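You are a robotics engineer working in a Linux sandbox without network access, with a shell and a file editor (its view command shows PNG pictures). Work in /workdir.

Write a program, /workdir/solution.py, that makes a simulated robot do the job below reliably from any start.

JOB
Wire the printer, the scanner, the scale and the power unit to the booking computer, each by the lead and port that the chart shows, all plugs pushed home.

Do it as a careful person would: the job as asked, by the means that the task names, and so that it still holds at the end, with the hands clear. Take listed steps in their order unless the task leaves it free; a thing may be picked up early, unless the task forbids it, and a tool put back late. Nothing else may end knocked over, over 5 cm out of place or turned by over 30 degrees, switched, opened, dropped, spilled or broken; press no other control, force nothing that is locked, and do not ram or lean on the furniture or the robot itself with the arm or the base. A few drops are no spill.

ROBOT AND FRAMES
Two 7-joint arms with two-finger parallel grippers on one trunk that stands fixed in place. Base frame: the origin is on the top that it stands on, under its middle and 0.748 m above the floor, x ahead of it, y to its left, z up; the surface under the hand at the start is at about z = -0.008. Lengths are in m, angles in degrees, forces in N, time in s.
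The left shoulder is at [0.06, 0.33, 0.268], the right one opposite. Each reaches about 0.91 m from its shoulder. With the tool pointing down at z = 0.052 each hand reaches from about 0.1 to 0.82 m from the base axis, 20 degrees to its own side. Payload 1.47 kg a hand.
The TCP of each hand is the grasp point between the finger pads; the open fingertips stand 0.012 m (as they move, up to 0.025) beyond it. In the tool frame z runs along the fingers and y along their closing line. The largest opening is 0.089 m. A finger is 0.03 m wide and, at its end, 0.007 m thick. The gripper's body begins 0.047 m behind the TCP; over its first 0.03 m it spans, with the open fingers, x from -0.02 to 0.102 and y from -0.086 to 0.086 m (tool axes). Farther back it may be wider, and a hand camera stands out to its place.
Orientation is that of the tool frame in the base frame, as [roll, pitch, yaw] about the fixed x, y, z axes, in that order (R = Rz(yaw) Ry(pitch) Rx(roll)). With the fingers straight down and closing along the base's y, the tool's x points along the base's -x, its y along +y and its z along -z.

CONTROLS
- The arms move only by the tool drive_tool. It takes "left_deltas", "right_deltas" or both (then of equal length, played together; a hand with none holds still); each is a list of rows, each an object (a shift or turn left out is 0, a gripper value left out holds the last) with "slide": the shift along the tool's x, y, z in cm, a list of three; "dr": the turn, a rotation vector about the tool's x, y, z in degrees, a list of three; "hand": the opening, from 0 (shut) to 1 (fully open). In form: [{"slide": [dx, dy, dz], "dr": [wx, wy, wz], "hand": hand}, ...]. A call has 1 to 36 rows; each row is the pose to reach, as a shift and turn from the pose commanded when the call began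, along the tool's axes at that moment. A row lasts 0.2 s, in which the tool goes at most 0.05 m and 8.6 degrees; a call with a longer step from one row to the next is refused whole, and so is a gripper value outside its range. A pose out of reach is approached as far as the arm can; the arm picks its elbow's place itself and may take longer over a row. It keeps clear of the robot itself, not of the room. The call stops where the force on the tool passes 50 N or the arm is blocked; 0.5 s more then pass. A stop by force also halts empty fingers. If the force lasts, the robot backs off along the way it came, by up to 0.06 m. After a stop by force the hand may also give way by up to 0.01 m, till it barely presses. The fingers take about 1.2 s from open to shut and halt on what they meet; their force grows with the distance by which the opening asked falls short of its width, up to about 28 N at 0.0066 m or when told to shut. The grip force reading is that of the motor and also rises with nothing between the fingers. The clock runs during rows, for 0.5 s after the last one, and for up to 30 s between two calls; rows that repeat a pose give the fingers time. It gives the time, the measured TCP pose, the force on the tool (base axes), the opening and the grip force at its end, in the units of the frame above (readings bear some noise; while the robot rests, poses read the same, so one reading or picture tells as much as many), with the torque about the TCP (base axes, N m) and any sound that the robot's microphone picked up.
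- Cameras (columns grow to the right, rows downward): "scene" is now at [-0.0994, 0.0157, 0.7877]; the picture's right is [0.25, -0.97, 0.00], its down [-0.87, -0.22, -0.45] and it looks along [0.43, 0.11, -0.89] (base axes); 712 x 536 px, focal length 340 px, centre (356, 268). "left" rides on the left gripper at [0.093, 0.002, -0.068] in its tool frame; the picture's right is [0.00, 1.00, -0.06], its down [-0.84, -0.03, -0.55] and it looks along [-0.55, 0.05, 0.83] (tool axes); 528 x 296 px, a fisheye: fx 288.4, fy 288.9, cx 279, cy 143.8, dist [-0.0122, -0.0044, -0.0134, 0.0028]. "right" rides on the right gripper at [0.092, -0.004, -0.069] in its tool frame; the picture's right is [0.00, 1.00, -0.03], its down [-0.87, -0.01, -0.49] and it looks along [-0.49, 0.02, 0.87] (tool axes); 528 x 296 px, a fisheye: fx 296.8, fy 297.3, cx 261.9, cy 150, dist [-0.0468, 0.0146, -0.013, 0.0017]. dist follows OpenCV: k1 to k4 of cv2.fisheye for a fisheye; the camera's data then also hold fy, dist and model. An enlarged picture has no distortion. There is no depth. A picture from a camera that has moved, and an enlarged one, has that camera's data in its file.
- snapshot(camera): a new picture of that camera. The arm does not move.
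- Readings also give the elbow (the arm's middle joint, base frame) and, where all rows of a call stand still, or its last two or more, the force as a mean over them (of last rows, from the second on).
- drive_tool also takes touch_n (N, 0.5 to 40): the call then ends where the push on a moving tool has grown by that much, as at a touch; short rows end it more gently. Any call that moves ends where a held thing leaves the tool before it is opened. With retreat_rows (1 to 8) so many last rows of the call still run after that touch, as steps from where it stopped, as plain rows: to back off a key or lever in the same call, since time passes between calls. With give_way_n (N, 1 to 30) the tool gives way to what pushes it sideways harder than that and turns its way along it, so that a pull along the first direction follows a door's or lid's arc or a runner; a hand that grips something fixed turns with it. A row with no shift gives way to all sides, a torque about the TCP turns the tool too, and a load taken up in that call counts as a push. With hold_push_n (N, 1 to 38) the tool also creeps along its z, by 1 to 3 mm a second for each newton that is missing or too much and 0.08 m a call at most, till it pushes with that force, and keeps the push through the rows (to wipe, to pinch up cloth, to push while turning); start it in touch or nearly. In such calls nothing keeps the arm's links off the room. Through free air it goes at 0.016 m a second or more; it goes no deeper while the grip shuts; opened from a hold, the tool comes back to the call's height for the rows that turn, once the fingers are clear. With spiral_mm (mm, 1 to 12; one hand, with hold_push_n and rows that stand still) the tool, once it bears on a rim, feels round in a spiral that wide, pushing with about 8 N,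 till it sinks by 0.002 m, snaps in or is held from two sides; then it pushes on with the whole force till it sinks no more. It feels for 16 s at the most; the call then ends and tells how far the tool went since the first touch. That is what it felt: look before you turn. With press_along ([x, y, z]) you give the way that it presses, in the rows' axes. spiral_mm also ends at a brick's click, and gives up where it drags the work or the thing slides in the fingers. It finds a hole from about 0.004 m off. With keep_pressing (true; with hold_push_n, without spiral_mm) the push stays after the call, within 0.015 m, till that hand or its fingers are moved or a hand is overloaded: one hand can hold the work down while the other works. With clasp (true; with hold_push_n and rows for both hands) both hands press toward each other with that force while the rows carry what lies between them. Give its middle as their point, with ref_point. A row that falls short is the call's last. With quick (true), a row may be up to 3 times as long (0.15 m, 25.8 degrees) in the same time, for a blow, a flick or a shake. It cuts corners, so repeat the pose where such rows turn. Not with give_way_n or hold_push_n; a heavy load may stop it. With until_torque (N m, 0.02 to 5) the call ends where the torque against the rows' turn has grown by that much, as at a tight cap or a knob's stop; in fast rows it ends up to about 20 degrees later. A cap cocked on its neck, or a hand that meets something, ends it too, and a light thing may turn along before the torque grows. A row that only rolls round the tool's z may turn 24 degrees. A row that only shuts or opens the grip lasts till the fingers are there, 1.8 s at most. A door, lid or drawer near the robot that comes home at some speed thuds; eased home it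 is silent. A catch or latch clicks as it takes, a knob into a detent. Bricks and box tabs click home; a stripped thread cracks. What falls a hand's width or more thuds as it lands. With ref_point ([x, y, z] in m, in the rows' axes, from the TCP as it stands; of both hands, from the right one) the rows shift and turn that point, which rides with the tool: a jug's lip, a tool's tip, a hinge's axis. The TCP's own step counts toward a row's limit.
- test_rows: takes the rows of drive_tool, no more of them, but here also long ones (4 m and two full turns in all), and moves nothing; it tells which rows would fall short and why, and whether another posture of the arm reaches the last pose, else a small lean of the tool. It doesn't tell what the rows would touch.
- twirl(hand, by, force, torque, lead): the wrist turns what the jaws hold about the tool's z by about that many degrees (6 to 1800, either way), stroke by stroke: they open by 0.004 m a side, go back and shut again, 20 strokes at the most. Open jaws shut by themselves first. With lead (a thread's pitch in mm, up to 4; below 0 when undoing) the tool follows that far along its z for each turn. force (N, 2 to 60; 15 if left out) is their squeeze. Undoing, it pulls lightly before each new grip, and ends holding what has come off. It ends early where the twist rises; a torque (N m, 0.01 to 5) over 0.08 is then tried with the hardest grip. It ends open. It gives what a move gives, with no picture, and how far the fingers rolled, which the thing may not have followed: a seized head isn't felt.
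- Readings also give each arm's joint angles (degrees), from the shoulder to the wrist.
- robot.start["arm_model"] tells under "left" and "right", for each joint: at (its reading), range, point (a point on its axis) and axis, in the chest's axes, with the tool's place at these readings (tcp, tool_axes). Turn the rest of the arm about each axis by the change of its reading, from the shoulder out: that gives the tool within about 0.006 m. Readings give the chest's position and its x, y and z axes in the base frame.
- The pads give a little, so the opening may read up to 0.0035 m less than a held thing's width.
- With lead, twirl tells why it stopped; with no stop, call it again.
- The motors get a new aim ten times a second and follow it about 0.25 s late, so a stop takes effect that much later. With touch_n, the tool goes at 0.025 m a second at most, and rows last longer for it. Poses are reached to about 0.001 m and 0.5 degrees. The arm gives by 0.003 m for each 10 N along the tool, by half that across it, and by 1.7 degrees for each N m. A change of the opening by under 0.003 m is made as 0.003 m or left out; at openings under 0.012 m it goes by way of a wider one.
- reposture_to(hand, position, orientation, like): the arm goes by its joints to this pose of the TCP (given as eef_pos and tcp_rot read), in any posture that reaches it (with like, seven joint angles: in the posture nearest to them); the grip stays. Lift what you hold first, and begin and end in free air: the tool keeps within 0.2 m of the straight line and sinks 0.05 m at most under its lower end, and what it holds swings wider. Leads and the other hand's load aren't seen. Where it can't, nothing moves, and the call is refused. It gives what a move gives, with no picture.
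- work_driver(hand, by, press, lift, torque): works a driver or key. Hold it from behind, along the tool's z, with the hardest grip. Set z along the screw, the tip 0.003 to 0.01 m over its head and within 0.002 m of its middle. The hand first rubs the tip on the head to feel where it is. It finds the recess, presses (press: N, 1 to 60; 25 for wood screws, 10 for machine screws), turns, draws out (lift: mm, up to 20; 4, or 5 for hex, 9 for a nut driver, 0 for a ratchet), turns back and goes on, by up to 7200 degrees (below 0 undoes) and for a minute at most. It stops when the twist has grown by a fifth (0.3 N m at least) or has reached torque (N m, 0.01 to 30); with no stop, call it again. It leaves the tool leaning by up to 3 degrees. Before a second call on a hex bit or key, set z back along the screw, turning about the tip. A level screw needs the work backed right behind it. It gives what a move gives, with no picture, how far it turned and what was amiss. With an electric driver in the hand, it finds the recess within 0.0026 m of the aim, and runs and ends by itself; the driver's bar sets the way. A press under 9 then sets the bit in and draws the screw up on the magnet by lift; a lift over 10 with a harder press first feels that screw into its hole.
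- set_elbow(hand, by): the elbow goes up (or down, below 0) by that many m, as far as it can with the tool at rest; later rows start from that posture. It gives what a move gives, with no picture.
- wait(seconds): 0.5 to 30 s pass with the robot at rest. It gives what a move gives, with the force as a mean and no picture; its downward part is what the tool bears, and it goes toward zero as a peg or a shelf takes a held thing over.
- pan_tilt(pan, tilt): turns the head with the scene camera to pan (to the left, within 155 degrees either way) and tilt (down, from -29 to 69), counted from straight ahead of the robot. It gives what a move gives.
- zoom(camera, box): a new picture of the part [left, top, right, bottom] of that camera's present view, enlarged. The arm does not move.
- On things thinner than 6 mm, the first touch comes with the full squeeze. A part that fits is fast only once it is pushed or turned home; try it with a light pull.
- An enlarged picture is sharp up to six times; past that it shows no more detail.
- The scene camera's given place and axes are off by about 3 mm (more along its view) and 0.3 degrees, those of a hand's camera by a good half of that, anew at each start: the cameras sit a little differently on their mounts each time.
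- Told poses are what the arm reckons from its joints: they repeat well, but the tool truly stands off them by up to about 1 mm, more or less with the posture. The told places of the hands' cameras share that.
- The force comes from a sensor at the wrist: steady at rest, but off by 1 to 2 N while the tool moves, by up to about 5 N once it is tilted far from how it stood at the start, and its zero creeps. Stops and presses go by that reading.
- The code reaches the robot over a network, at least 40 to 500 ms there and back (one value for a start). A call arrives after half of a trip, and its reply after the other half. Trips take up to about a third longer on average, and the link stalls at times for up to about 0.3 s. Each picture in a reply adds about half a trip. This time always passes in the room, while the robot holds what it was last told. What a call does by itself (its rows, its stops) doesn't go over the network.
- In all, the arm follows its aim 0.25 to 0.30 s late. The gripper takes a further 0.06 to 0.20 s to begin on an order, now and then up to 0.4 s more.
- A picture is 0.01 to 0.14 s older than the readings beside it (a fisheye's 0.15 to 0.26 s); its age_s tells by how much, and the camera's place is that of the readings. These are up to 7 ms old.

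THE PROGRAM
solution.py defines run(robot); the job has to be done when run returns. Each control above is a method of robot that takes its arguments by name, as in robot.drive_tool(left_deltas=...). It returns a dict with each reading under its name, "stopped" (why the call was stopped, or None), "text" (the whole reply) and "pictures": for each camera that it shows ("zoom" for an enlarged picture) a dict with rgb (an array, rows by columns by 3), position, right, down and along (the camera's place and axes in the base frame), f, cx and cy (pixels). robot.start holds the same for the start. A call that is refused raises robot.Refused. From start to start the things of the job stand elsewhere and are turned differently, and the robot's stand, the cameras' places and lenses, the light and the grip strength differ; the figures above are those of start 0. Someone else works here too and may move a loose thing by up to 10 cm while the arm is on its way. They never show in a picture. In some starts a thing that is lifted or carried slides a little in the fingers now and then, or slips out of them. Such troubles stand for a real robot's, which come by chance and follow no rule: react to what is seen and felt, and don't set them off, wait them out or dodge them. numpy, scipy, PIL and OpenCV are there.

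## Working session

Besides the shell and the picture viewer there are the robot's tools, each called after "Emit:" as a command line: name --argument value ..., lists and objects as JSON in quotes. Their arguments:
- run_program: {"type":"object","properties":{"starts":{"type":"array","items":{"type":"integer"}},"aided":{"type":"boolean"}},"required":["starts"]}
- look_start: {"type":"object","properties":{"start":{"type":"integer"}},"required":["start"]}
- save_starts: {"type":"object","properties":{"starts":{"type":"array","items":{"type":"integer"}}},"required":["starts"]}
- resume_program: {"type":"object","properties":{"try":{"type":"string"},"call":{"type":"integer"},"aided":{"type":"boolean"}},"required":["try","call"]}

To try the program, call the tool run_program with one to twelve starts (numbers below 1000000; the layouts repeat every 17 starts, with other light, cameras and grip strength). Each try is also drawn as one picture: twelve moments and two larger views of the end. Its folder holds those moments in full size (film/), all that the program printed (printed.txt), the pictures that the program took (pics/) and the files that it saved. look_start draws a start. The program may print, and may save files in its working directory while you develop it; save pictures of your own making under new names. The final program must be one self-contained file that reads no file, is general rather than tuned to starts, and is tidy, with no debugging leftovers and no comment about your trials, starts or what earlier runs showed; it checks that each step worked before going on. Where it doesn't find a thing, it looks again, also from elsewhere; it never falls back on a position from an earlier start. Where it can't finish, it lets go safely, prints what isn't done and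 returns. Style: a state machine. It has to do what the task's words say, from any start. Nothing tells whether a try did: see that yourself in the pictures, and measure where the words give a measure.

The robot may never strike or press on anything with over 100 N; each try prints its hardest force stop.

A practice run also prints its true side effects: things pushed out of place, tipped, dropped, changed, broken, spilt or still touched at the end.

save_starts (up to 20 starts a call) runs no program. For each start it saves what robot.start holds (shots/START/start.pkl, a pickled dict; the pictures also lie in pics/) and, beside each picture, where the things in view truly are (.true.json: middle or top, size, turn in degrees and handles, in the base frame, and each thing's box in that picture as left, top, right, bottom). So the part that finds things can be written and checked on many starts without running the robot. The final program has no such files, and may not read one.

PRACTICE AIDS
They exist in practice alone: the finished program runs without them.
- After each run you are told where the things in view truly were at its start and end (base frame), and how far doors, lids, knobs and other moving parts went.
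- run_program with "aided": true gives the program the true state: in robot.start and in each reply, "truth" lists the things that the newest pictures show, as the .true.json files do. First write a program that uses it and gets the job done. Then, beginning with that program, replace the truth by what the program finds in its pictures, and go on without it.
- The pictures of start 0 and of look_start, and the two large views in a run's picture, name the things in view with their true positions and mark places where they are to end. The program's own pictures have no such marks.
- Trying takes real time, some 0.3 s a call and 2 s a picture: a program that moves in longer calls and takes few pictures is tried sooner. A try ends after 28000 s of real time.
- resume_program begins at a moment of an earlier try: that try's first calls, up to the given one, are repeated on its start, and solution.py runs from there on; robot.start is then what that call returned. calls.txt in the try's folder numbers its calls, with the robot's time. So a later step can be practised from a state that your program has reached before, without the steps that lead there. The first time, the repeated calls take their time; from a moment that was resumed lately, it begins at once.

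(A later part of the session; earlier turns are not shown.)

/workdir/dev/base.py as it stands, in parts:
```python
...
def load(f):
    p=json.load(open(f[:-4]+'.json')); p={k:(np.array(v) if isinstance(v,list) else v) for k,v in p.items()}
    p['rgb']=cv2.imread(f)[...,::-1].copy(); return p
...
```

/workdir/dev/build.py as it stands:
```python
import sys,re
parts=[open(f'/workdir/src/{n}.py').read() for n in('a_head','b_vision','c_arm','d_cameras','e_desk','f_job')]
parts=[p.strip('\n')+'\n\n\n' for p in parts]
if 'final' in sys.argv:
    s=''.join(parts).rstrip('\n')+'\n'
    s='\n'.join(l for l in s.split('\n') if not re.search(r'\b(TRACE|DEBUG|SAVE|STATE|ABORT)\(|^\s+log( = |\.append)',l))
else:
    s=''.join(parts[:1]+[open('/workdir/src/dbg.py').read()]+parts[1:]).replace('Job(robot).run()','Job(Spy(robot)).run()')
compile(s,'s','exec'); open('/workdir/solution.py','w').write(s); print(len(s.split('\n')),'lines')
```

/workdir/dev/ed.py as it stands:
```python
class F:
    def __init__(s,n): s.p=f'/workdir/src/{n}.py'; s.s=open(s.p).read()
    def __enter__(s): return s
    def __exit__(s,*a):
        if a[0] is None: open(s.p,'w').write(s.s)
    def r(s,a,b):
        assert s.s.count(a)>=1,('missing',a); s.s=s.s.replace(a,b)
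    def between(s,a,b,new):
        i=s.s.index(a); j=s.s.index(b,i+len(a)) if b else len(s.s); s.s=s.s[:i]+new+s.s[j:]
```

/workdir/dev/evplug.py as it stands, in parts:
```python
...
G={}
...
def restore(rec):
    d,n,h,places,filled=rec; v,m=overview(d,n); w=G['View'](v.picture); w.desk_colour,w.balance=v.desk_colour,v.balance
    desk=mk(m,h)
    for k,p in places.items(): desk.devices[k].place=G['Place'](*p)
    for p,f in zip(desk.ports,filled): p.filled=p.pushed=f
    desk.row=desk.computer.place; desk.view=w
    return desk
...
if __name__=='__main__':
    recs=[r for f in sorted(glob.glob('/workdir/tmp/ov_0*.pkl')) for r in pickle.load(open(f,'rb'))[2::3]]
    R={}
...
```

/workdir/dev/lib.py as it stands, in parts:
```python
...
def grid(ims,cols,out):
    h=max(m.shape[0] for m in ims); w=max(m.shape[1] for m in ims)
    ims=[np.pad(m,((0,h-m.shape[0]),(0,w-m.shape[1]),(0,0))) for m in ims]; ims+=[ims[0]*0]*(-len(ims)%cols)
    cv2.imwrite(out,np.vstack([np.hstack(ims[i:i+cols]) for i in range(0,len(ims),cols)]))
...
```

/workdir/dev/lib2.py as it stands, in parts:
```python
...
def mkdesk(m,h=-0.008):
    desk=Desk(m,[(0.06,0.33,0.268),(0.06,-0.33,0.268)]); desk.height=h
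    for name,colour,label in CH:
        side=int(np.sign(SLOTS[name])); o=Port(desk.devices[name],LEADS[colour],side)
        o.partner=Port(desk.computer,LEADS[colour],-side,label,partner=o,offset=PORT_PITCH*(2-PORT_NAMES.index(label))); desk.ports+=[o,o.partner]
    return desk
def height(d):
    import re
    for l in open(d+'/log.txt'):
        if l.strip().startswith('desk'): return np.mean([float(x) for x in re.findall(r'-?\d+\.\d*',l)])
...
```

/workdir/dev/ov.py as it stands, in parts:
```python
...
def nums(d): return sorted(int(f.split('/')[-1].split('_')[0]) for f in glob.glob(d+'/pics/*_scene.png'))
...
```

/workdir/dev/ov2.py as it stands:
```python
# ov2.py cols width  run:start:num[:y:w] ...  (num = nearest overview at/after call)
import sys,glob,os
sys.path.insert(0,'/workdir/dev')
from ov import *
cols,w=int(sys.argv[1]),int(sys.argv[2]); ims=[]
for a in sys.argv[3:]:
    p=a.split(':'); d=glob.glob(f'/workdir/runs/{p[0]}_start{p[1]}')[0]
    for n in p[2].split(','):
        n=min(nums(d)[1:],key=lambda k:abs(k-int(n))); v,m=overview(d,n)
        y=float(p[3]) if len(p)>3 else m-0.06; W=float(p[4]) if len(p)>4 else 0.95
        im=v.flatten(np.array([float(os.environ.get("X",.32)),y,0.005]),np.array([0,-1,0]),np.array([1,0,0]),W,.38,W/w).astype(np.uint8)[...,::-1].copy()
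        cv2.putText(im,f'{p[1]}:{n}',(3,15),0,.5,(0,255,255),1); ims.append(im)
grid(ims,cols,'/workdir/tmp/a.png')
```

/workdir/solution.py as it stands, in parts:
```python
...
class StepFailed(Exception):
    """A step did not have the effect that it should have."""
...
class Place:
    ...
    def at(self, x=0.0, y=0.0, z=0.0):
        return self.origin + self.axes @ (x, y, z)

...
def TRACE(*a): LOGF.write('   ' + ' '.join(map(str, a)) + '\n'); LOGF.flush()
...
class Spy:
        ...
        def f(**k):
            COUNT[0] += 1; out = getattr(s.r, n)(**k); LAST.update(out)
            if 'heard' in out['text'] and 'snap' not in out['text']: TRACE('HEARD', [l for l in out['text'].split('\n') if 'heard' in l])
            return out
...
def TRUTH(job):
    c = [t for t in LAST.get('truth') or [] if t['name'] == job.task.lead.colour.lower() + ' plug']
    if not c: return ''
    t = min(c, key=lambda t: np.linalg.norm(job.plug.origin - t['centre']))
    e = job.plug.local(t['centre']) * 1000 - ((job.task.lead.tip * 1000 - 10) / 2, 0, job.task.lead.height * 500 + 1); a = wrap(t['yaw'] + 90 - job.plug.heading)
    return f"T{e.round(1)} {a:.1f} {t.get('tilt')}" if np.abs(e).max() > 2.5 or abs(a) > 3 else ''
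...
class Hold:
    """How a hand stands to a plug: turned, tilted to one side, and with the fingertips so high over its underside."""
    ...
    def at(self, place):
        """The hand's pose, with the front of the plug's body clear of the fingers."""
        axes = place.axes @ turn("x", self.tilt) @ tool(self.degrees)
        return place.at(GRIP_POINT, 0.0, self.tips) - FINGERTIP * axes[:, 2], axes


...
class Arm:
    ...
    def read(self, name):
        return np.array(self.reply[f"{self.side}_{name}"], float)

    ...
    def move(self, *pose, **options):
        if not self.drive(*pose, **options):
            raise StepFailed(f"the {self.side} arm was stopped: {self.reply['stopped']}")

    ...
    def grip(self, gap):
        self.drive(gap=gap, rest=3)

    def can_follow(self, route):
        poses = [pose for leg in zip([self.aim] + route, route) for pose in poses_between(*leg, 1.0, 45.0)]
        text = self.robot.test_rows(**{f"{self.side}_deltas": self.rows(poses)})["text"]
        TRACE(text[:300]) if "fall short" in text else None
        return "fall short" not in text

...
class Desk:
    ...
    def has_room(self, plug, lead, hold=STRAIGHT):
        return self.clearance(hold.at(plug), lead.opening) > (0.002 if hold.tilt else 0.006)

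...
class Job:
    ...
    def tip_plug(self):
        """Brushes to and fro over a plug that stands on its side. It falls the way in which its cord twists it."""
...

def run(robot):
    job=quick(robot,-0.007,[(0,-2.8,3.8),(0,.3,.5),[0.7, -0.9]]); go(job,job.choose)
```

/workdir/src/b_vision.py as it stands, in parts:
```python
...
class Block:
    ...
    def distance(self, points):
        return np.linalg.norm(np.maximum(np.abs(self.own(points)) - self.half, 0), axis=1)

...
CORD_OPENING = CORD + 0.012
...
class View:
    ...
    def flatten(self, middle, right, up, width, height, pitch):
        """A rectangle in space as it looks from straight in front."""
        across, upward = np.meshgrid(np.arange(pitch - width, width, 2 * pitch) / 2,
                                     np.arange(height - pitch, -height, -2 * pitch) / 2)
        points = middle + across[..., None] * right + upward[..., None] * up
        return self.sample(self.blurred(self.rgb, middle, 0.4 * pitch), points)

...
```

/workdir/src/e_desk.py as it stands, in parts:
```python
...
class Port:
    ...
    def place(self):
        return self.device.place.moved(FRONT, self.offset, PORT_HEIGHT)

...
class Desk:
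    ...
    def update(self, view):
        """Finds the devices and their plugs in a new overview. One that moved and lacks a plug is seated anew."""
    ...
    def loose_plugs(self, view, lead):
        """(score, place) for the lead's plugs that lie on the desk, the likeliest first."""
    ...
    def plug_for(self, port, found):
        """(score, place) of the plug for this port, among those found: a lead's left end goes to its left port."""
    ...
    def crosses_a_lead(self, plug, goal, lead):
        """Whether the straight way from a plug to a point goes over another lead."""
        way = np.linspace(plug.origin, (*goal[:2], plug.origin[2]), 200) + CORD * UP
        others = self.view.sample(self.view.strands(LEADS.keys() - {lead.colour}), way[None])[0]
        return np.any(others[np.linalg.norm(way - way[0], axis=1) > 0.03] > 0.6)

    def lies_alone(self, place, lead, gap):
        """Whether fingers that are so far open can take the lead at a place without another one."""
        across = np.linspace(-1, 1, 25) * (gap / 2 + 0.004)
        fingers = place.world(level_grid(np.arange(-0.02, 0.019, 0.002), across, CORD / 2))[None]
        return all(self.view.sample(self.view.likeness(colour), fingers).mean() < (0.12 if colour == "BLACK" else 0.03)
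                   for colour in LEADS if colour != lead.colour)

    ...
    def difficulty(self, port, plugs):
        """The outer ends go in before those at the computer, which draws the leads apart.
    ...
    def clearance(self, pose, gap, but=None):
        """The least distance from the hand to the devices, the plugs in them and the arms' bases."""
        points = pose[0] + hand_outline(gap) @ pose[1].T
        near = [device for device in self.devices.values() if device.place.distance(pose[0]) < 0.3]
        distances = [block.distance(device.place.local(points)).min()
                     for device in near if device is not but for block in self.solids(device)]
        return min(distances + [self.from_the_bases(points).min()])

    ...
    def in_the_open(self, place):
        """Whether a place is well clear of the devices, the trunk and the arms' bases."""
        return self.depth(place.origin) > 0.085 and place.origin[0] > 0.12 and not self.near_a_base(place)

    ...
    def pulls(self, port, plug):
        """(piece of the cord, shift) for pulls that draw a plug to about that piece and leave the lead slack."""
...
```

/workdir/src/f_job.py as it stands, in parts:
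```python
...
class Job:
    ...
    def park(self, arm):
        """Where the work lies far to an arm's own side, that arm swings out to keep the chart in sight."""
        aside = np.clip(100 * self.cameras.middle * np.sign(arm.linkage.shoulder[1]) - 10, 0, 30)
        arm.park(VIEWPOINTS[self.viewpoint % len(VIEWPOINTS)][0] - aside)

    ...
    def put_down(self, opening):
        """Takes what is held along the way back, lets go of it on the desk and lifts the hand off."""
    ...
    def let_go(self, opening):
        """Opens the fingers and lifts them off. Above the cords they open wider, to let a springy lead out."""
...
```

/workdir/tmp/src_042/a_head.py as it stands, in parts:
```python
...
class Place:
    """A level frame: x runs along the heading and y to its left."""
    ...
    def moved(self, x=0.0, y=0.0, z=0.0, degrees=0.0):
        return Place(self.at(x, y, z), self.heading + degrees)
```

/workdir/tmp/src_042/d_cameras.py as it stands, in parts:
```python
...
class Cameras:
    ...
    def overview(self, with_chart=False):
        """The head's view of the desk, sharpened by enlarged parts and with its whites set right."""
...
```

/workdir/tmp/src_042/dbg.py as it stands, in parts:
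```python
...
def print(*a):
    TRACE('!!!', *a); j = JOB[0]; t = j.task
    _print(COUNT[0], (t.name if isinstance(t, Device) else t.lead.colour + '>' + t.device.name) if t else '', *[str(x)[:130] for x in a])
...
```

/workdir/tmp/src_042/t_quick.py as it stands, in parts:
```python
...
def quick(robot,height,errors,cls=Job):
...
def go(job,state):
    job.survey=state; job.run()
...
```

```bash
cd /workdir && python dev/ov.py 045 3006; grep -n "tip \|tip_plug" runs/045_start3006/log.txt | head -40; python dev/ov2.py 3 530 045:3006:$(python -c "
import sys;sys.path.insert(0,'dev')
from ov import nums
n=nums('runs/045_start3006');print(','.join(map(str,n[1:4]+n[6::7][:6])))")
```

```text
[1243, 1249, 1253, 1257, 1290, 1317, 1344, 1402, 1464, 1538, 1565, 1605, 1632, 1650, 1671, 1692, 1713, 1745, 1785, 1840, 1867, 1928, 1992, 2048, 2088, 2119, 2157, 2195, 2219, 2276, 2297, 2318, 2359, 2402, 2465, 2504, 2537]
235:826 t3178 tip_plug ORANGE>COMPUTER
236:   tip 0.0 [-6.2  0.4 36. ] [ 0.6 -0.5 -0.6] T[-0.7 -0.1  3.5] 162.8 90
237:   tip 0.02 [-5.4 19.8 36.5] [ 1.5 -0.9 -0.2] T[-0.8 12.9  3.5] 1.8 90
238:   tip -0.02 [ -5.1 -20.2  36. ] [ 0.4 -0.4 -0.3] T[ -0.3 -14.    3.5] 146.8 90
239:   tip 0.0 [-5.7 -0.3 36.4] [ 0.9 -0.4 -0.4] T[-0.8 -7.7  3.5] -57.2 90
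251:866 t3235 tip_plug ORANGE>COMPUTER
252:   !!! tip_plug: the cord has rolled the plug over
280:933 t3353 tip_plug ORANGE>COMPUTER
281:   tip 0.0 [-5.4  0.  37.2] [ 0.7 -0.2 -0.6] T[-2.3 -2.4  3.5] -73.2 90
282:   tip 0.02 [-5.4 20.2 36.7] [ 0.8 -0.3 -0.6] T[-0.2 12.4  3.5] -68.2 90
283:   tip -0.02 [ -5.6 -20.3  36.5] [ 0.6 -0.5 -0.4] T[ -3.5 -16.8   3.5] -94.2 90
284:   tip 0.0 [-5.8  0.4 36.5] [ 0.7 -0.4 -0.7] T[-2.2 -4.6  3.5] -89.2 90
293:966 t3393 tip_plug ORANGE>COMPUTER
294:   !!! tip_plug: the cord has rolled the plug over
345:1093 t3605 tip_plug ORANGE>SCANNER
346:   tip 0.0 [-4.9 -0.  35.7] [ 1.1 -0.3 -0.8] T[-3.6 -1.2  3.5] -136.5 90
347:   tip 0.02 [-4.9 19.8 35.8] [ 1.1 -0.3 -0.7] T[-3.9 12.4  3.5] -128.5 90
348:   tip -0.02 [ -5.4 -20.4  35.9] [ 0.9 -0.2 -0.8] T[ -7.3 -15.1   3.5] -33.5 90
349:   tip 0.0 [-5.1 -0.1 35.7] [ 1.1 -0.2 -0.9] T[-8.3 -6.   3.5] -154.5 90
363:1145 t3682 tip_plug ORANGE>SCANNER
364:   !!! tip_plug: the cord has rolled the plug over
384:1199 t3762 tip_plug ORANGE>COMPUTER
385:   tip 0.0 [-6.4 -0.  37. ] [ 1.1 -0.1 -1.1] T[-3.  -0.6  3.5] -148.1 90
386:   tip 0.02 [-6.2 20.2 36.8] [ 1.2 -0.1 -1.1] T[-2.9 12.4  3.5] -137.1 90
387:   tip -0.02 [ -6.4 -20.2  36.7] [ 1.  -0.2 -1. ] T[ -4.7 -15.3   3.5] -149.1 90
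388:   tip 0.0 [-6.1 -0.1 36.6] [ 1.1  0.  -1.2] T[-5.3 -5.8  3.5] -156.1 90
410:1275 t3888 tip_plug ORANGE>SCANNER
411:   tip 0.0 [-4.7  0.2 36.7] [ 0.8  0.5 -1.2] T[-2.4 -0.4  3.5] -153.2 90
412:   tip 0.02 [-4.5 20.3 36.3] [ 0.9  0.3 -1.2] T[-4.6 14.7  3.5] -152.2 90
413:   tip -0.02 [ -4.5 -20.   36.1] [ 0.9  0.4 -1. ] T[ -3.3 -12.4   3.5] -150.2 90
414:   tip 0.0 [-4.5 -0.  36.1] [ 1.   0.3 -1.2] T[-3.8 -8.3  3.5] -156.2 90
423:1308 t3929 tip_plug ORANGE>SCANNER
424:   !!! tip_plug: the cord has rolled the plug over
```

View /workdir/tmp/a.png

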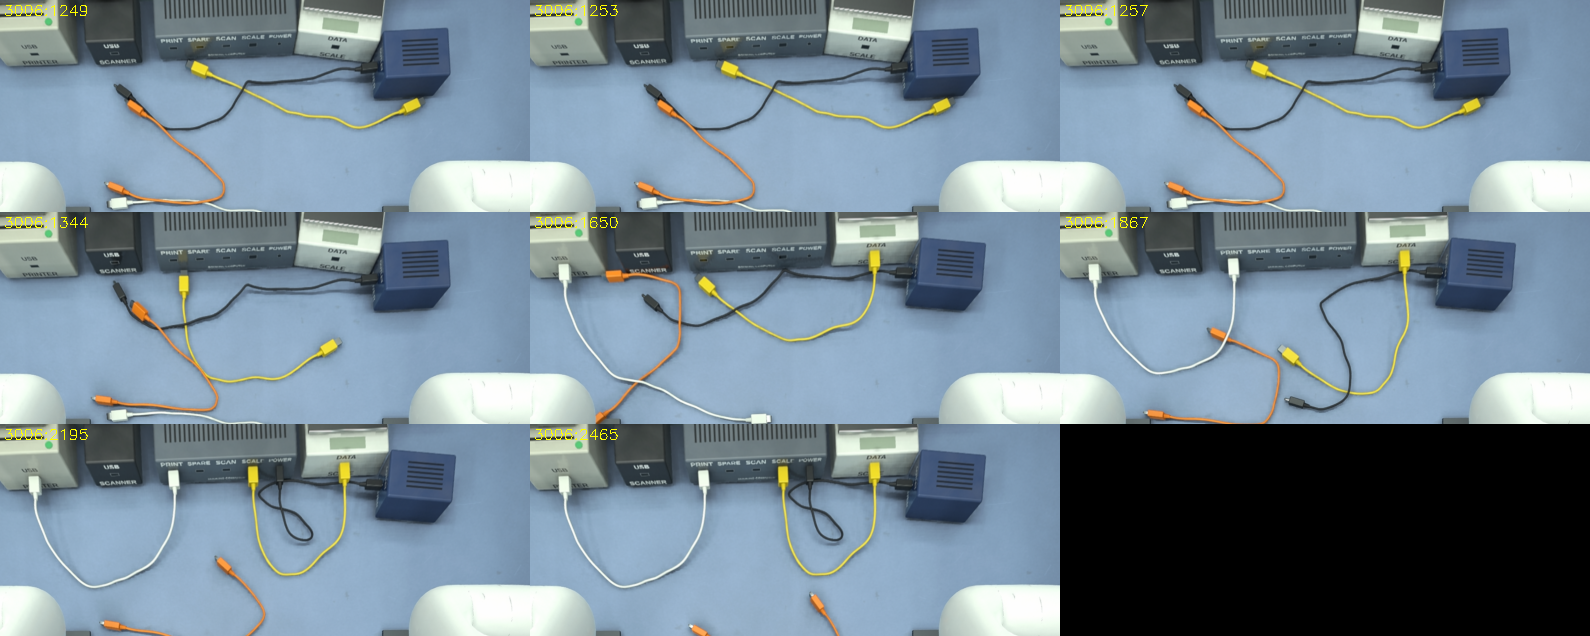

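```bash
cd /workdir && cat > tmp/e10.py <<'EOF'
import sys; sys.path.insert(0,'/workdir/dev')
from ed import F
with F('e_desk') as f:
    f.r('''    tipped: bool = False     # its plug stood on its side and was brushed over
    kinked: bool = False     # the cord has rolled its plug over all the same
''','''    rolls: int = 0           # how often its plug was found standing on its side
    kinked: bool = False     # the cord holds its plug like that
''')
with F('f_job') as f:
    f.between('''    def tip_plug(self):''','''    # ------------------------------------------------------------ states: plugging in''','''    def tip_plug(self):
        """Leans a plug that stands on its side till it falls: first to one side, then to the other.

        If it stands a third time, a kink in its cord is taken to hold it.
        """
        port, arm, lead = self.task, self.arm, self.task.lead
        port.rolls, port.awkward = port.rolls + 1, False
        port.kinked = port.rolls % 3 == 0
        leaning = Hold(0.0, 50.0 * port.side * (-1) ** (port.rolls % 3), 0.0145)
        if port.kinked or not (self.desk.has_room(self.plug, lead, leaning) and arm.can_follow([leaning.at(self.plug)])):
            raise StepFailed("the plug stands on its side")
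        arm.grip(lead.opening)
        arm.move(*Hold(tips=lead.width - 0.005).at(self.plug), rest=2)
        arm.grip(0.0)
        arm.move(*leaning.at(self.plug), turn_step=5.0, rest=2)
        TRACE("tip", leaning.tilt, arm.gap, arm.force, TRUTH(self) if self.robot.snapshot(camera=arm.side) else 0)
        arm.grip(lead.height + 0.005)
        arm.move(arm.aim[0] - 0.03 * arm.aim[1][:, 2], step=0.005)
        TRACE("tipped", arm.force, TRUTH(self) if self.robot.snapshot(camera=arm.side) else 0)
        arm.move(*Hold(tips=0.06).at(self.plug))
        return self.choose

''')
EOF
python tmp/e10.py; python dev/build.py && python - <<'EOF'
s=open('solution.py').read(); s=s[:s.rindex('def run(robot):')]+open('src/t_quick.py').read()+'''
def run(robot):
    job=quick(robot,-0.007,[(0,-2.8,3.8),(0,.3,.5),(0.7,-0.9)])
    for p in job.desk.ports:
        if p.lead.colour!='ORANGE': p.failures=30
    global ABORT
    ABORT=lambda job,state: state and state.__name__=='choose' and COUNT[0]>450
    go(job,job.choose)
'''
open('solution.py','w').write(s)
EOF
```

```text
1965 lines
```

Emit:
resume_program --try "044_start3006" --call 1175 --aided true

```text
start 3006: the program ran to its end; ended at 2701 s after 528 calls; force stops 0; side effects: none; picture: runs/046_start3006/film.png
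truly, at the start (base frame, m): white lead middle [0.172, 0.155, -0.002]; white plug middle [0.188, 0.374, -0.001], turned 18.0 degrees; white plug middle [0.125, -0.057, -0.001], turned -156.0 degrees; orange lead middle [0.228, 0.104, -0.003]; orange plug middle [0.164, 0.305, -0.001], turned 18.0 degrees; orange plug middle [0.291, -0.098, -0.001], turned -162.0 degrees; yellow lead middle [0.384, -0.148, -0.003]; yellow plug middle [0.383, 0.056, 0.001], turned 0.0 degrees; yellow plug middle [0.386, -0.351, 0.001], turned -180.0 degrees; black lead middle [0.286, -0.12, -0.003]; black plug middle [0.315, 0.124, 0.0], turned 6.0 degrees; black plug middle [0.249, -0.362, 0.0], turned 162.0 degrees; desk scanner middle [0.454, 0.212, 0.077], turned -91.0 degrees; waybill printer middle [0.406, 0.382, 0.049], turned -53.0 degrees; desk scale middle [0.457, -0.202, 0.029], turned -89.0 degrees; booking computer middle [0.465, 0.02, 0.026], turned -88.0 degrees
truly, at the end (base frame, m): white lead middle [0.118, -0.017, -0.003]; white plug middle [0.146, 0.211, -0.001], turned -1.0 degrees; white plug middle [0.056, -0.238, -0.001], turned 172.0 degrees; orange lead middle [0.334, 0.077, 0.001]; orange plug middle [0.335, 0.23, 0.003], turned -87.0 degrees; orange plug middle [0.264, 0.054, 0.003], turned 144.0 degrees; yellow lead middle [0.34, -0.122, -0.003]; yellow plug middle [0.394, 0.072, 0.001], turned -4.0 degrees; yellow plug middle [0.319, -0.317, 0.001], turned -166.0 degrees; black lead middle [0.368, -0.001, 0.007]; black plug middle [0.354, 0.214, 0.0], turned -41.0 degrees; black plug middle [0.373, -0.23, 0.029], turned -176.0 degrees
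pose is out of the right arm's reach
456 ORANGE>COMPUTER recover: a pose is out of the right arm's reach
458 ORANGE>COMPUTER recover: a pose is out of the right arm's reach
460 ORANGE>COMPUTER recover: a pose is out of the right arm's reach
462 ORANGE>COMPUTER recover: a pose is out of the right arm's reach
464 ORANGE>COMPUTER recover: a pose is out of the right arm's reach
466 ORANGE>COMPUTER recover: a pose is out of the right arm's reach
468 ORANGE>COMPUTER recover: a pose is out of the right arm's reach
470 ORANGE>COMPUTER recover: a pose is out of the right arm's reach
472 ORANGE>COMPUTER recover: a pose is out of the right arm's reach
474 ORANGE>COMPUTER recover: a pose is out of the right arm's reach
476 ORANGE>COMPUTER recover: a pose is out of the right arm's reach
478 ORANGE>COMPUTER recover: a pose is out of the right arm's reach
480 ORANGE>COMPUTER recover: a pose is out of the right arm's reach
482 ORANGE>COMPUTER recover: a pose is out of the right arm's reach
484 ORANGE>COMPUTER recover: a pose is out of the right arm's reach
486 ORANGE>COMPUTER recover: a pose is out of the right arm's reach
488 ORANGE>COMPUTER recover: a pose is out of the right arm's reach
490 ORANGE>COMPUTER recover: a pose is out of the right arm's reach
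492 ORANGE>COMPUTER recover: a pose is out of the right arm's reach
494 ORANGE>COMPUTER recover: a pose is out of the right arm's reach
496 ORANGE>COMPUTER recover: a pose is out of the right arm's reach
498 ORANGE>COMPUTER recover: a pose is out of the right arm's reach
500 ORANGE>COMPUTER recover: a pose is out of the right arm's reach
502 ORANGE>COMPUTER recover: a pose is out of the right arm's reach
504 ORANGE>COMPUTER recover: a pose is out of the right arm's reach
506 ORANGE>COMPUTER recover: a pose is out of the right arm's reach
508 ORANGE>COMPUTER recover: a pose is out of the right arm's reach
510 ORANGE>COMPUTER recover: a pose is out of the right arm's reach
512 ORANGE>COMPUTER recover: a pose is out of the right arm's reach
514 ORANGE>COMPUTER recover: a pose is out of the right arm's reach
516 ORANGE>COMPUTER recover: a pose is out of the right arm's reach
518 ORANGE>COMPUTER recover: a pose is out of the right arm's reach
520 ORANGE>COMPUTER recover: a pose is out of the right arm's reach
522 ORANGE>COMPUTER recover: a pose is out of the right arm's reach
525 ORANGE>COMPUTER Not done: the WHITE lead at the PRINTER, the WHITE lead at the COMPUTER, the ORANGE lead at the SCANNER, the ORANGE lead at the CO
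```

```bash
cd /workdir && N=6000 python dev/lg.py 046 3006 0 425; grep -n -m1 -B14 -A8 "recover: a pose" runs/046_start3006/log.txt | cut -c1-420
```

```text
== 3006 (layout 14) 
15 O>SCANN: L1 plug 0.16 [-1 -0] 8 T[-2.4 4.1 3.5] 179.3 90 | ahead None tips 5.2 | gap 0.0172 | !left arm was stopped: stopped in row 12 (left hand): force on tool cha | PORT BLACK COMPUTER False True | 
48 O>SCANN: REEL L1 reel [0.186 0.037 -0.007] [0.116 0.163 0] | cord gap 0.0035 | PORT BLACK COMPUTER False True | 
75 O>SCANN: SEARCH L0 search 0.37 [(0.19, [0.15, 0.35])] | R0 search 0.13 [] | R0 search -0.11 [] | REEL !neither ORANGE plug nor its cord can be got at | PORT BLACK COMPUTER False True | 
96 O>SCANN: SEARCH L0 search 0.37 [(0.16, [0.15, 0.35])] | R0 search 0.13 [] | R0 search -0.11 [] | REEL !neither ORANGE plug nor its cord can be got at | PORT BLACK COMPUTER False True | 
117 O>SCANN: SEARCH L0 search 0.37 [(0.16, [0.14, 0.35])] | R0 search 0.13 [] | R0 search -0.11 [] | REEL !neither ORANGE plug nor its cord can be got at | PORT BLACK COMPUTER False True | 
138 O>COMPU: SEARCH L0 search 0.3 [] | R0 search -0.15 [] | R0 search 0.09 [] | REEL L2f reel [0.243 0.211 -0.007] [0.049 -0.172 0] | cord gap 0.0035 | PORT BLACK COMPUTER False True | 
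187 O>COMPU: R2 short:row 9: the arm would meet the robot's body; s | SHIFT R2 short:row 10: the arm would meet the robot's body;  | R2 plug 0.3 [1 -0] -6 T[-1.5 1.7 3.5] -171.6 90 | hold 175 (0, 0) [-145 -15] -145 | gap 0.0109 | gap 0.0113 | 
223 O>COMPU: SEARCH L0 search -0.01 [(0.27, [0.23, -0.01]), (0.23, [0.34, 0.23])] | R0 plug 0.29 [2 3] 5 T[-1.6 -2.7 3.5] 24.3 90 | gap 0.0109 | tip 50.0 0.0109 [-0.3 2.8 -0.7] T[0.8 0.7 6.5] 0.3 90 | tipped [-0.3 2.8 -0.6] T[3 0.9 3.5] 28.3 90 | 
258 O>COMPU: SEARCH L0 search -0.02 [(0.23, [0.23, -0.02]), (0.16, [0.34, 0.23])] | R0 SEARCH L0 search -0.02 [(0.25, [0.23, -0.02]), (0.25, [0.34, 0.23])] | R0 plug 0.28 [2 3] 6 T[-1.7 -2.8 3.5] 23.2 90 | gap 0.0113 | tip -50.0 0.0113 [-0.2 2.6 -0.7] T[-0.4 -2.3 6.5] -179.8 90 | tipped [0 2.7 -0.8] T[0.5 -2.7 3.5] 27.2 90 | 
304 O>COMPU: SEARCH L0 search -0.02 [(0.27, [0.22, -0.02]), (0.22, [0.34, 0.23])] | R0 plug 0.15 [2 4] 6 T[-1.6 -2.7 3.5] 26.5 90 | gap 0.0113 | !plug stands on its side | 
332 O>COMPU: SEARCH L0 search -0.02 [(0.26, [0.23, -0.02]), (0.16, [0.34, 0.23])] | SHIFT R0 plug 0.27 [2 4] 5 T[-0.8 -3 3.5] 21.8 90 | hold 188 (0, 0) [-100 30] -21 | gap 0.0113 | gap 0.0113 | 
368 O>COMPU: SEARCH L0 search 0.06 [(0.25, [0.34, 0.23]), (0.24, [0.27, 0.06])] | R0 plug 0.23 [-5 2] -8 T[7 -1.3 4.5] 7.9 90 | gap 0.0113 | tip 50.0 0.0113 [0 2.5 -0.3] T[8.5 0 6.5] -0.1 90 | 394 REACH | !a pose is out of right arm's reach | 396 REACH | !a pose is out of right arm's reach | 398 REACH | !a pose is out of right arm's reach | 400 REACH | !a pose is out of right arm's reach | 402 REACH | !a pose is out of right arm's reach | 404 REACH | !a pose is out of right arm's reach | 406 REACH | !a pose is out of right arm's reach | 408 REACH | !a pose is out of right arm's reach | 410 REACH | !a pose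 is out of right arm's reach | 412 REACH | !a pose is out of right arm's reach | 414 REACH | !a pose is out of right arm's reach | 416 REACH | !a pose is out of right arm's reach | 418 REACH | !a pose is out of right arm's reach | 420 REACH | !a pose is out of right arm's reach | 422 REACH | !a pose is out of right arm's reach | 424 REACH | !a pose is out of right arm's reach | 426 REACH | !a pose is out of right arm's reach |  522 t2697
152-   begin left 0 0.0 [ 54. -13.   0. 124.   0.  69. -36.]
153-   search 0.06 [(0.25, [0.34, 0.23]), (0.24, [0.27, 0.06])]
154-372 t2523 approach_plug ORANGE>COMPUTER
155-   begin right 0 0.01 [ 61.  -6.   0. 117.   0.  69.   6.]
156-   plug 0.23 [-5.  2.] -8 T[ 7.  -1.3  4.5] 7.9 90
157-377 t2533 fetch_plug ORANGE>COMPUTER
158-   ahead 0.0 tips 1.3
159-   gap 0.0113
160-386 t2546 tip_plug ORANGE>COMPUTER
161-   tip 50.0 0.0113 [ 0.   2.5 -0.3] T[8.5 0.  6.5] -0.1 90
162-     394 r [244.6, 92.2, 42.9] e [4.9, -6.2, -8.7] F [0.3, 2.7, -0.3] 0.016  ['right hand out of reach, approached as far as the arm can: row 5 (row 5: the arm would meet the other arm; short by 0.004 m and 0.0 degrees)']
163-   !!! tip_plug: a pose is out of the right arm's reach
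164-394 t2557 recover ORANGE>COMPUTER
165-     396 r [249.5, 86.0, 40.2] e [0.1, 0.0, -6.0] F [0.1, 2.6, -0.1] 0.0281  ['right hand out of reach, approached as far as the arm can: row 1 (row 1: the arm would meet the other arm; short by 0.006 m and 0.0 degrees)']
166:   !!! recover: a pose is out of the right arm's reach
167-396 t2560 recover ORANGE>COMPUTER
168-     398 r [249.6, 86.0, 40.2] e [0.0, 0.0, -6.0] F [0.0, 2.6, -0.2] 0.0402  ['right hand out of reach, approached as far as the arm can: row 1 (row 1: the arm would meet the other arm; short by 0.006 m and 0.0 degrees)']
169-   !!! recover: a pose is out of the right arm's reach
170-398 t2562 recover ORANGE>COMPUTER
171-     400 r [249.6, 86.0, 40.2] e [0.0, 0.0, -6.0] F [0.1, 2.6, -0.1] 0.0519  ['right hand out of reach, approached as far as the arm can: row 1 (row 1: the arm would meet the other arm; short by 0.006 m and 0.0 degrees)']
172-   !!! recover: a pose is out of the right arm's reach
173-400 t2565 recover ORANGE>COMPUTER
174-     402 r [249.6, 86.0, 40.2] e [0.2, 0.1, -5.6] F [1.1, 3.0, 1.9] 0.064  ['right hand out of reach, approached as far as the arm can: row 1 (row 1: the arm would meet the other arm; short by 0.006 m and 0.0 degrees)']
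```

```bash
cd /workdir && cat > tmp/e11.py <<'EOF'
import sys; sys.path.insert(0,'/workdir/dev')
from ed import F
with F('e_desk') as f:
    f.r('''    rolls: int = 0           # how often its plug was found standing on its side
    kinked: bool = False     # the cord holds its plug like that
''','''    kinked: bool = False     # the cord has rolled its plug over
''')
    f.between('''            goals = [Place(piece.origin, onward + degrees)''','''    def landing''','''            goals = [Place(piece.origin, onward + degrees).moved(share * pull)
                     for share in (1.0, 0.7, 0.5) for degrees in sorted(range(-75, 76, 15), key=abs)]
            goals = [goal for goal in goals if self.in_the_open(goal) and goal.distance(anchor.origin) < length - 0.01]
            if port.failures < 2:
                goals.sort(key=lambda goal: self.crosses_a_lead(piece, goal.at(0.02), lead))
            yield from [(piece, goal.origin - piece.origin) for goal in goals[:1]]

''')
    f.r('''        """(piece of the cord, shift) for pulls that draw a plug to about that piece and leave the lead slack."""
''','''        """(piece of the cord, shift) for pulls that draw a plug to about that piece and leave the lead slack.

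        At first they rather fall short than go over another lead.
        """
''')
with F('f_job') as f:
    f.r('''            return self.tip_plug
''','''            port.kinked, port.awkward = True, False
            raise StepFailed("the cord has rolled the plug over")
''')
    f.between('''    def tip_plug(self):''','''    # ------------------------------------------------------------ states: plugging in''','')
    f.r('''        if self.way_back:
            self.put_down(self.arm.gap + 0.012)
        elif self.arm.gap > 0.001:
            self.let_go(self.arm.gap + 0.012)
''','''        if self.way_back:
            self.put_down(self.arm.gap + 0.012)
        elif self.arm.gap > 0.001:
            with suppress(StepFailed):
                self.let_go(self.arm.gap + 0.012)
''')
    f.r('''        for arm in sorted(self.arms, key=lambda arm: arm is not self.arm):
            self.park(arm)
''','''        with suppress(StepFailed):
            self.park(self.arm)
        for arm in sorted(self.arms, key=lambda arm: arm is self.arm):
            self.park(arm)
''')
EOF
python tmp/e11.py; python dev/build.py; cat tmp/t21.py
```

```text
1951 lines
import sys,time; sys.path.insert(0,'/workdir/dev')
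from lib2 import *
r,s,n,c=sys.argv[1].split(':'); d=glob.glob(f'/workdir/runs/{r}_start{s}')[0]
n=min(nums(d)[1:],key=lambda k:abs(k-int(n))); v,m=overview(d,n); desk=mkdesk(m,height(d)); desk.update(v); desk.row=desk.computer.place
p=next(p for p in desk.ports if bool(p.label)==c.isupper() and p.lead.colour[0]==c.upper()); lead=p.lead
q=Place(np.array([float(sys.argv[2]),float(sys.argv[3]),desk.height]),float(sys.argv[4]))
print(); print([(o.lead.colour,o.filled,o.offset) for o in desk.ports],desk.trapped(p,q))
for pc,sh in desk.pulls(p,q): print(pc.origin.round(3),sh.round(3))
print(n, {k:(x.place.origin.round(3),round(x.place.heading,1)) for k,x in desk.devices.items()})
```

```bash
cd /workdir && cat > dev/pulls.py <<'EOF'
# pulls.py RUN:START:n:C ... draws the first pulls (lower case = outer port)
import sys,time; sys.path.insert(0,'/workdir/dev')
from lib2 import *
import lib; lib.TRACE=lambda *a:None
ims=[]
for a in sys.argv[1:]:
    r,s,n,c=a.split(':'); d=glob.glob(f'/workdir/runs/{r}_start{s}')[0]
    n=min(nums(d)[1:],key=lambda k:abs(k-int(n))); v,m=overview(d,n); desk=mkdesk(m,height(d)); desk.update(v); desk.row=desk.computer.place
    p=next(p for p in desk.ports if bool(p.label)==c.isupper() and p.lead.colour[0]==c.upper())
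    q=desk.plug_for(p,desk.loose_plugs(v,p.lead))[1]; k=780/1.2
    im=v.flatten(np.array([.26,m-0.05,0.005]),np.array([0,-1,0]),np.array([1,0,0]),1.2,.4,1/k).astype(np.uint8)[...,::-1].copy()
    def px(o): return int((m-0.05+0.6-o[1])*k),int((0.46-o[0])*k)
    for i,(pc,sh) in enumerate([o for o in desk.pulls(p,q) if max(desk.clearance(Hold(g).at(o[0]),CORD_OPENING) for g in (0,180))>0.006][:5]): cv2.arrowedLine(im,px(pc.origin),px(pc.origin+sh),(0,0,255) if i==0 else (0,255,0),1,tipLength=0.05)
    cv2.putText(im,a,(3,15),0,.5,(0,255,255),1); ims.append(im)
grid(ims,2,'/workdir/tmp/a.png')
EOF
python dev/pulls.py 044:3006:593:o 044:3006:663:Y 044:3023:664:Y 044:3023:400:w 044:3023:472:o 044:3006:475:Y
```

```text
(no output)
```

View /workdir/tmp/a.png

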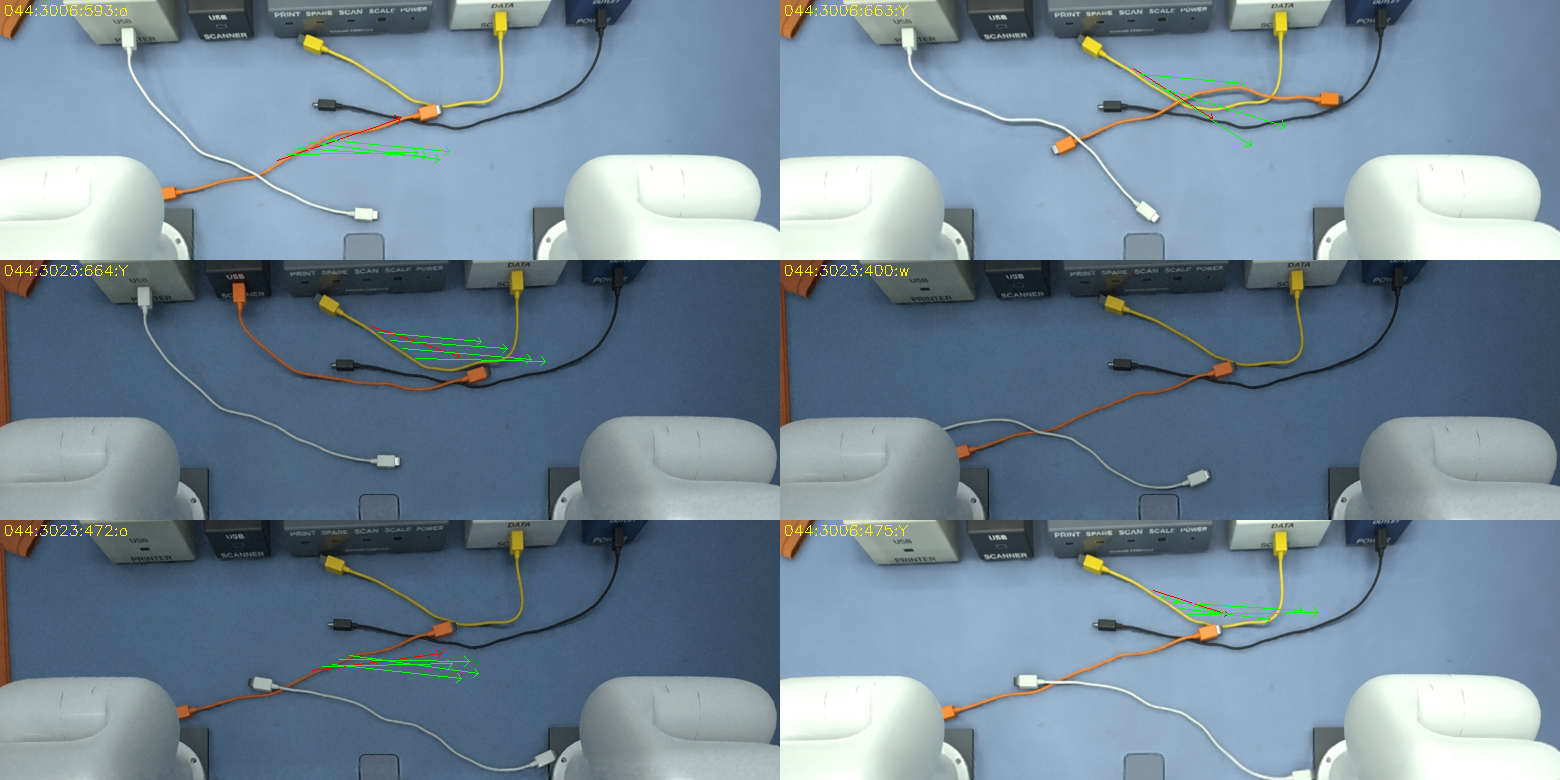

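```bash
cd /workdir && cat > tmp/t39.py <<'EOF'
import sys; sys.argv=['x','src','none']; sys.path.insert(0,'/workdir/dev')
from evplug import *
def one(rec):
    if sum(rec[4])<2 or sum(rec[4])>6: return None
    desk=restore(rec); ports=[p for p in desk.ports if not p.filled]
    blocked={p:not desk.lies_alone(p.place.moved(-0.045),p.lead,0.012) for p in ports}
    if not any(blocked.values()): return None
    loose={c:desk.loose_plugs(desk.view,G['LEADS'][c]) for c in {p.lead.colour for p in ports}}
    plugs={p:desk.plug_for(p,loose[p.lead.colour])[1] for p in ports}; D={p:desk.difficulty(p,plugs) for p in ports}
    a=min(ports,key=D.get); b=min(ports,key=lambda p:D[p]+3*blocked[p]); nm=lambda p:p.lead.colour[0]+p.device.name[0]
    if a is b: return None
    im=desk.view.flatten(np.array([.3,desk.middle-0.05,0.005]),np.array([0,-1,0]),np.array([1,0,0]),1.0,.36,1/520).astype(np.uint8)[...,::-1].copy()
    cv2.putText(im,f'{rec[0][23:]}:{rec[1]} {nm(a)}->{nm(b)}',(3,180),0,.5,(0,255,255),1); return im
recs=[r for f in sorted(glob.glob('/workdir/tmp/ov_0*.pkl')) for r in pickle.load(open(f,'rb'))[3:]]
ims=[o for o in Pool(2).map(one,recs,1) if o is not None]; print(len(ims)); grid(ims[:15],3,'/workdir/tmp/a.png')
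EOF
export OMP_NUM_THREADS=1 OPENBLAS_NUM_THREADS=1; python tmp/t39.py
```

```text
2
```

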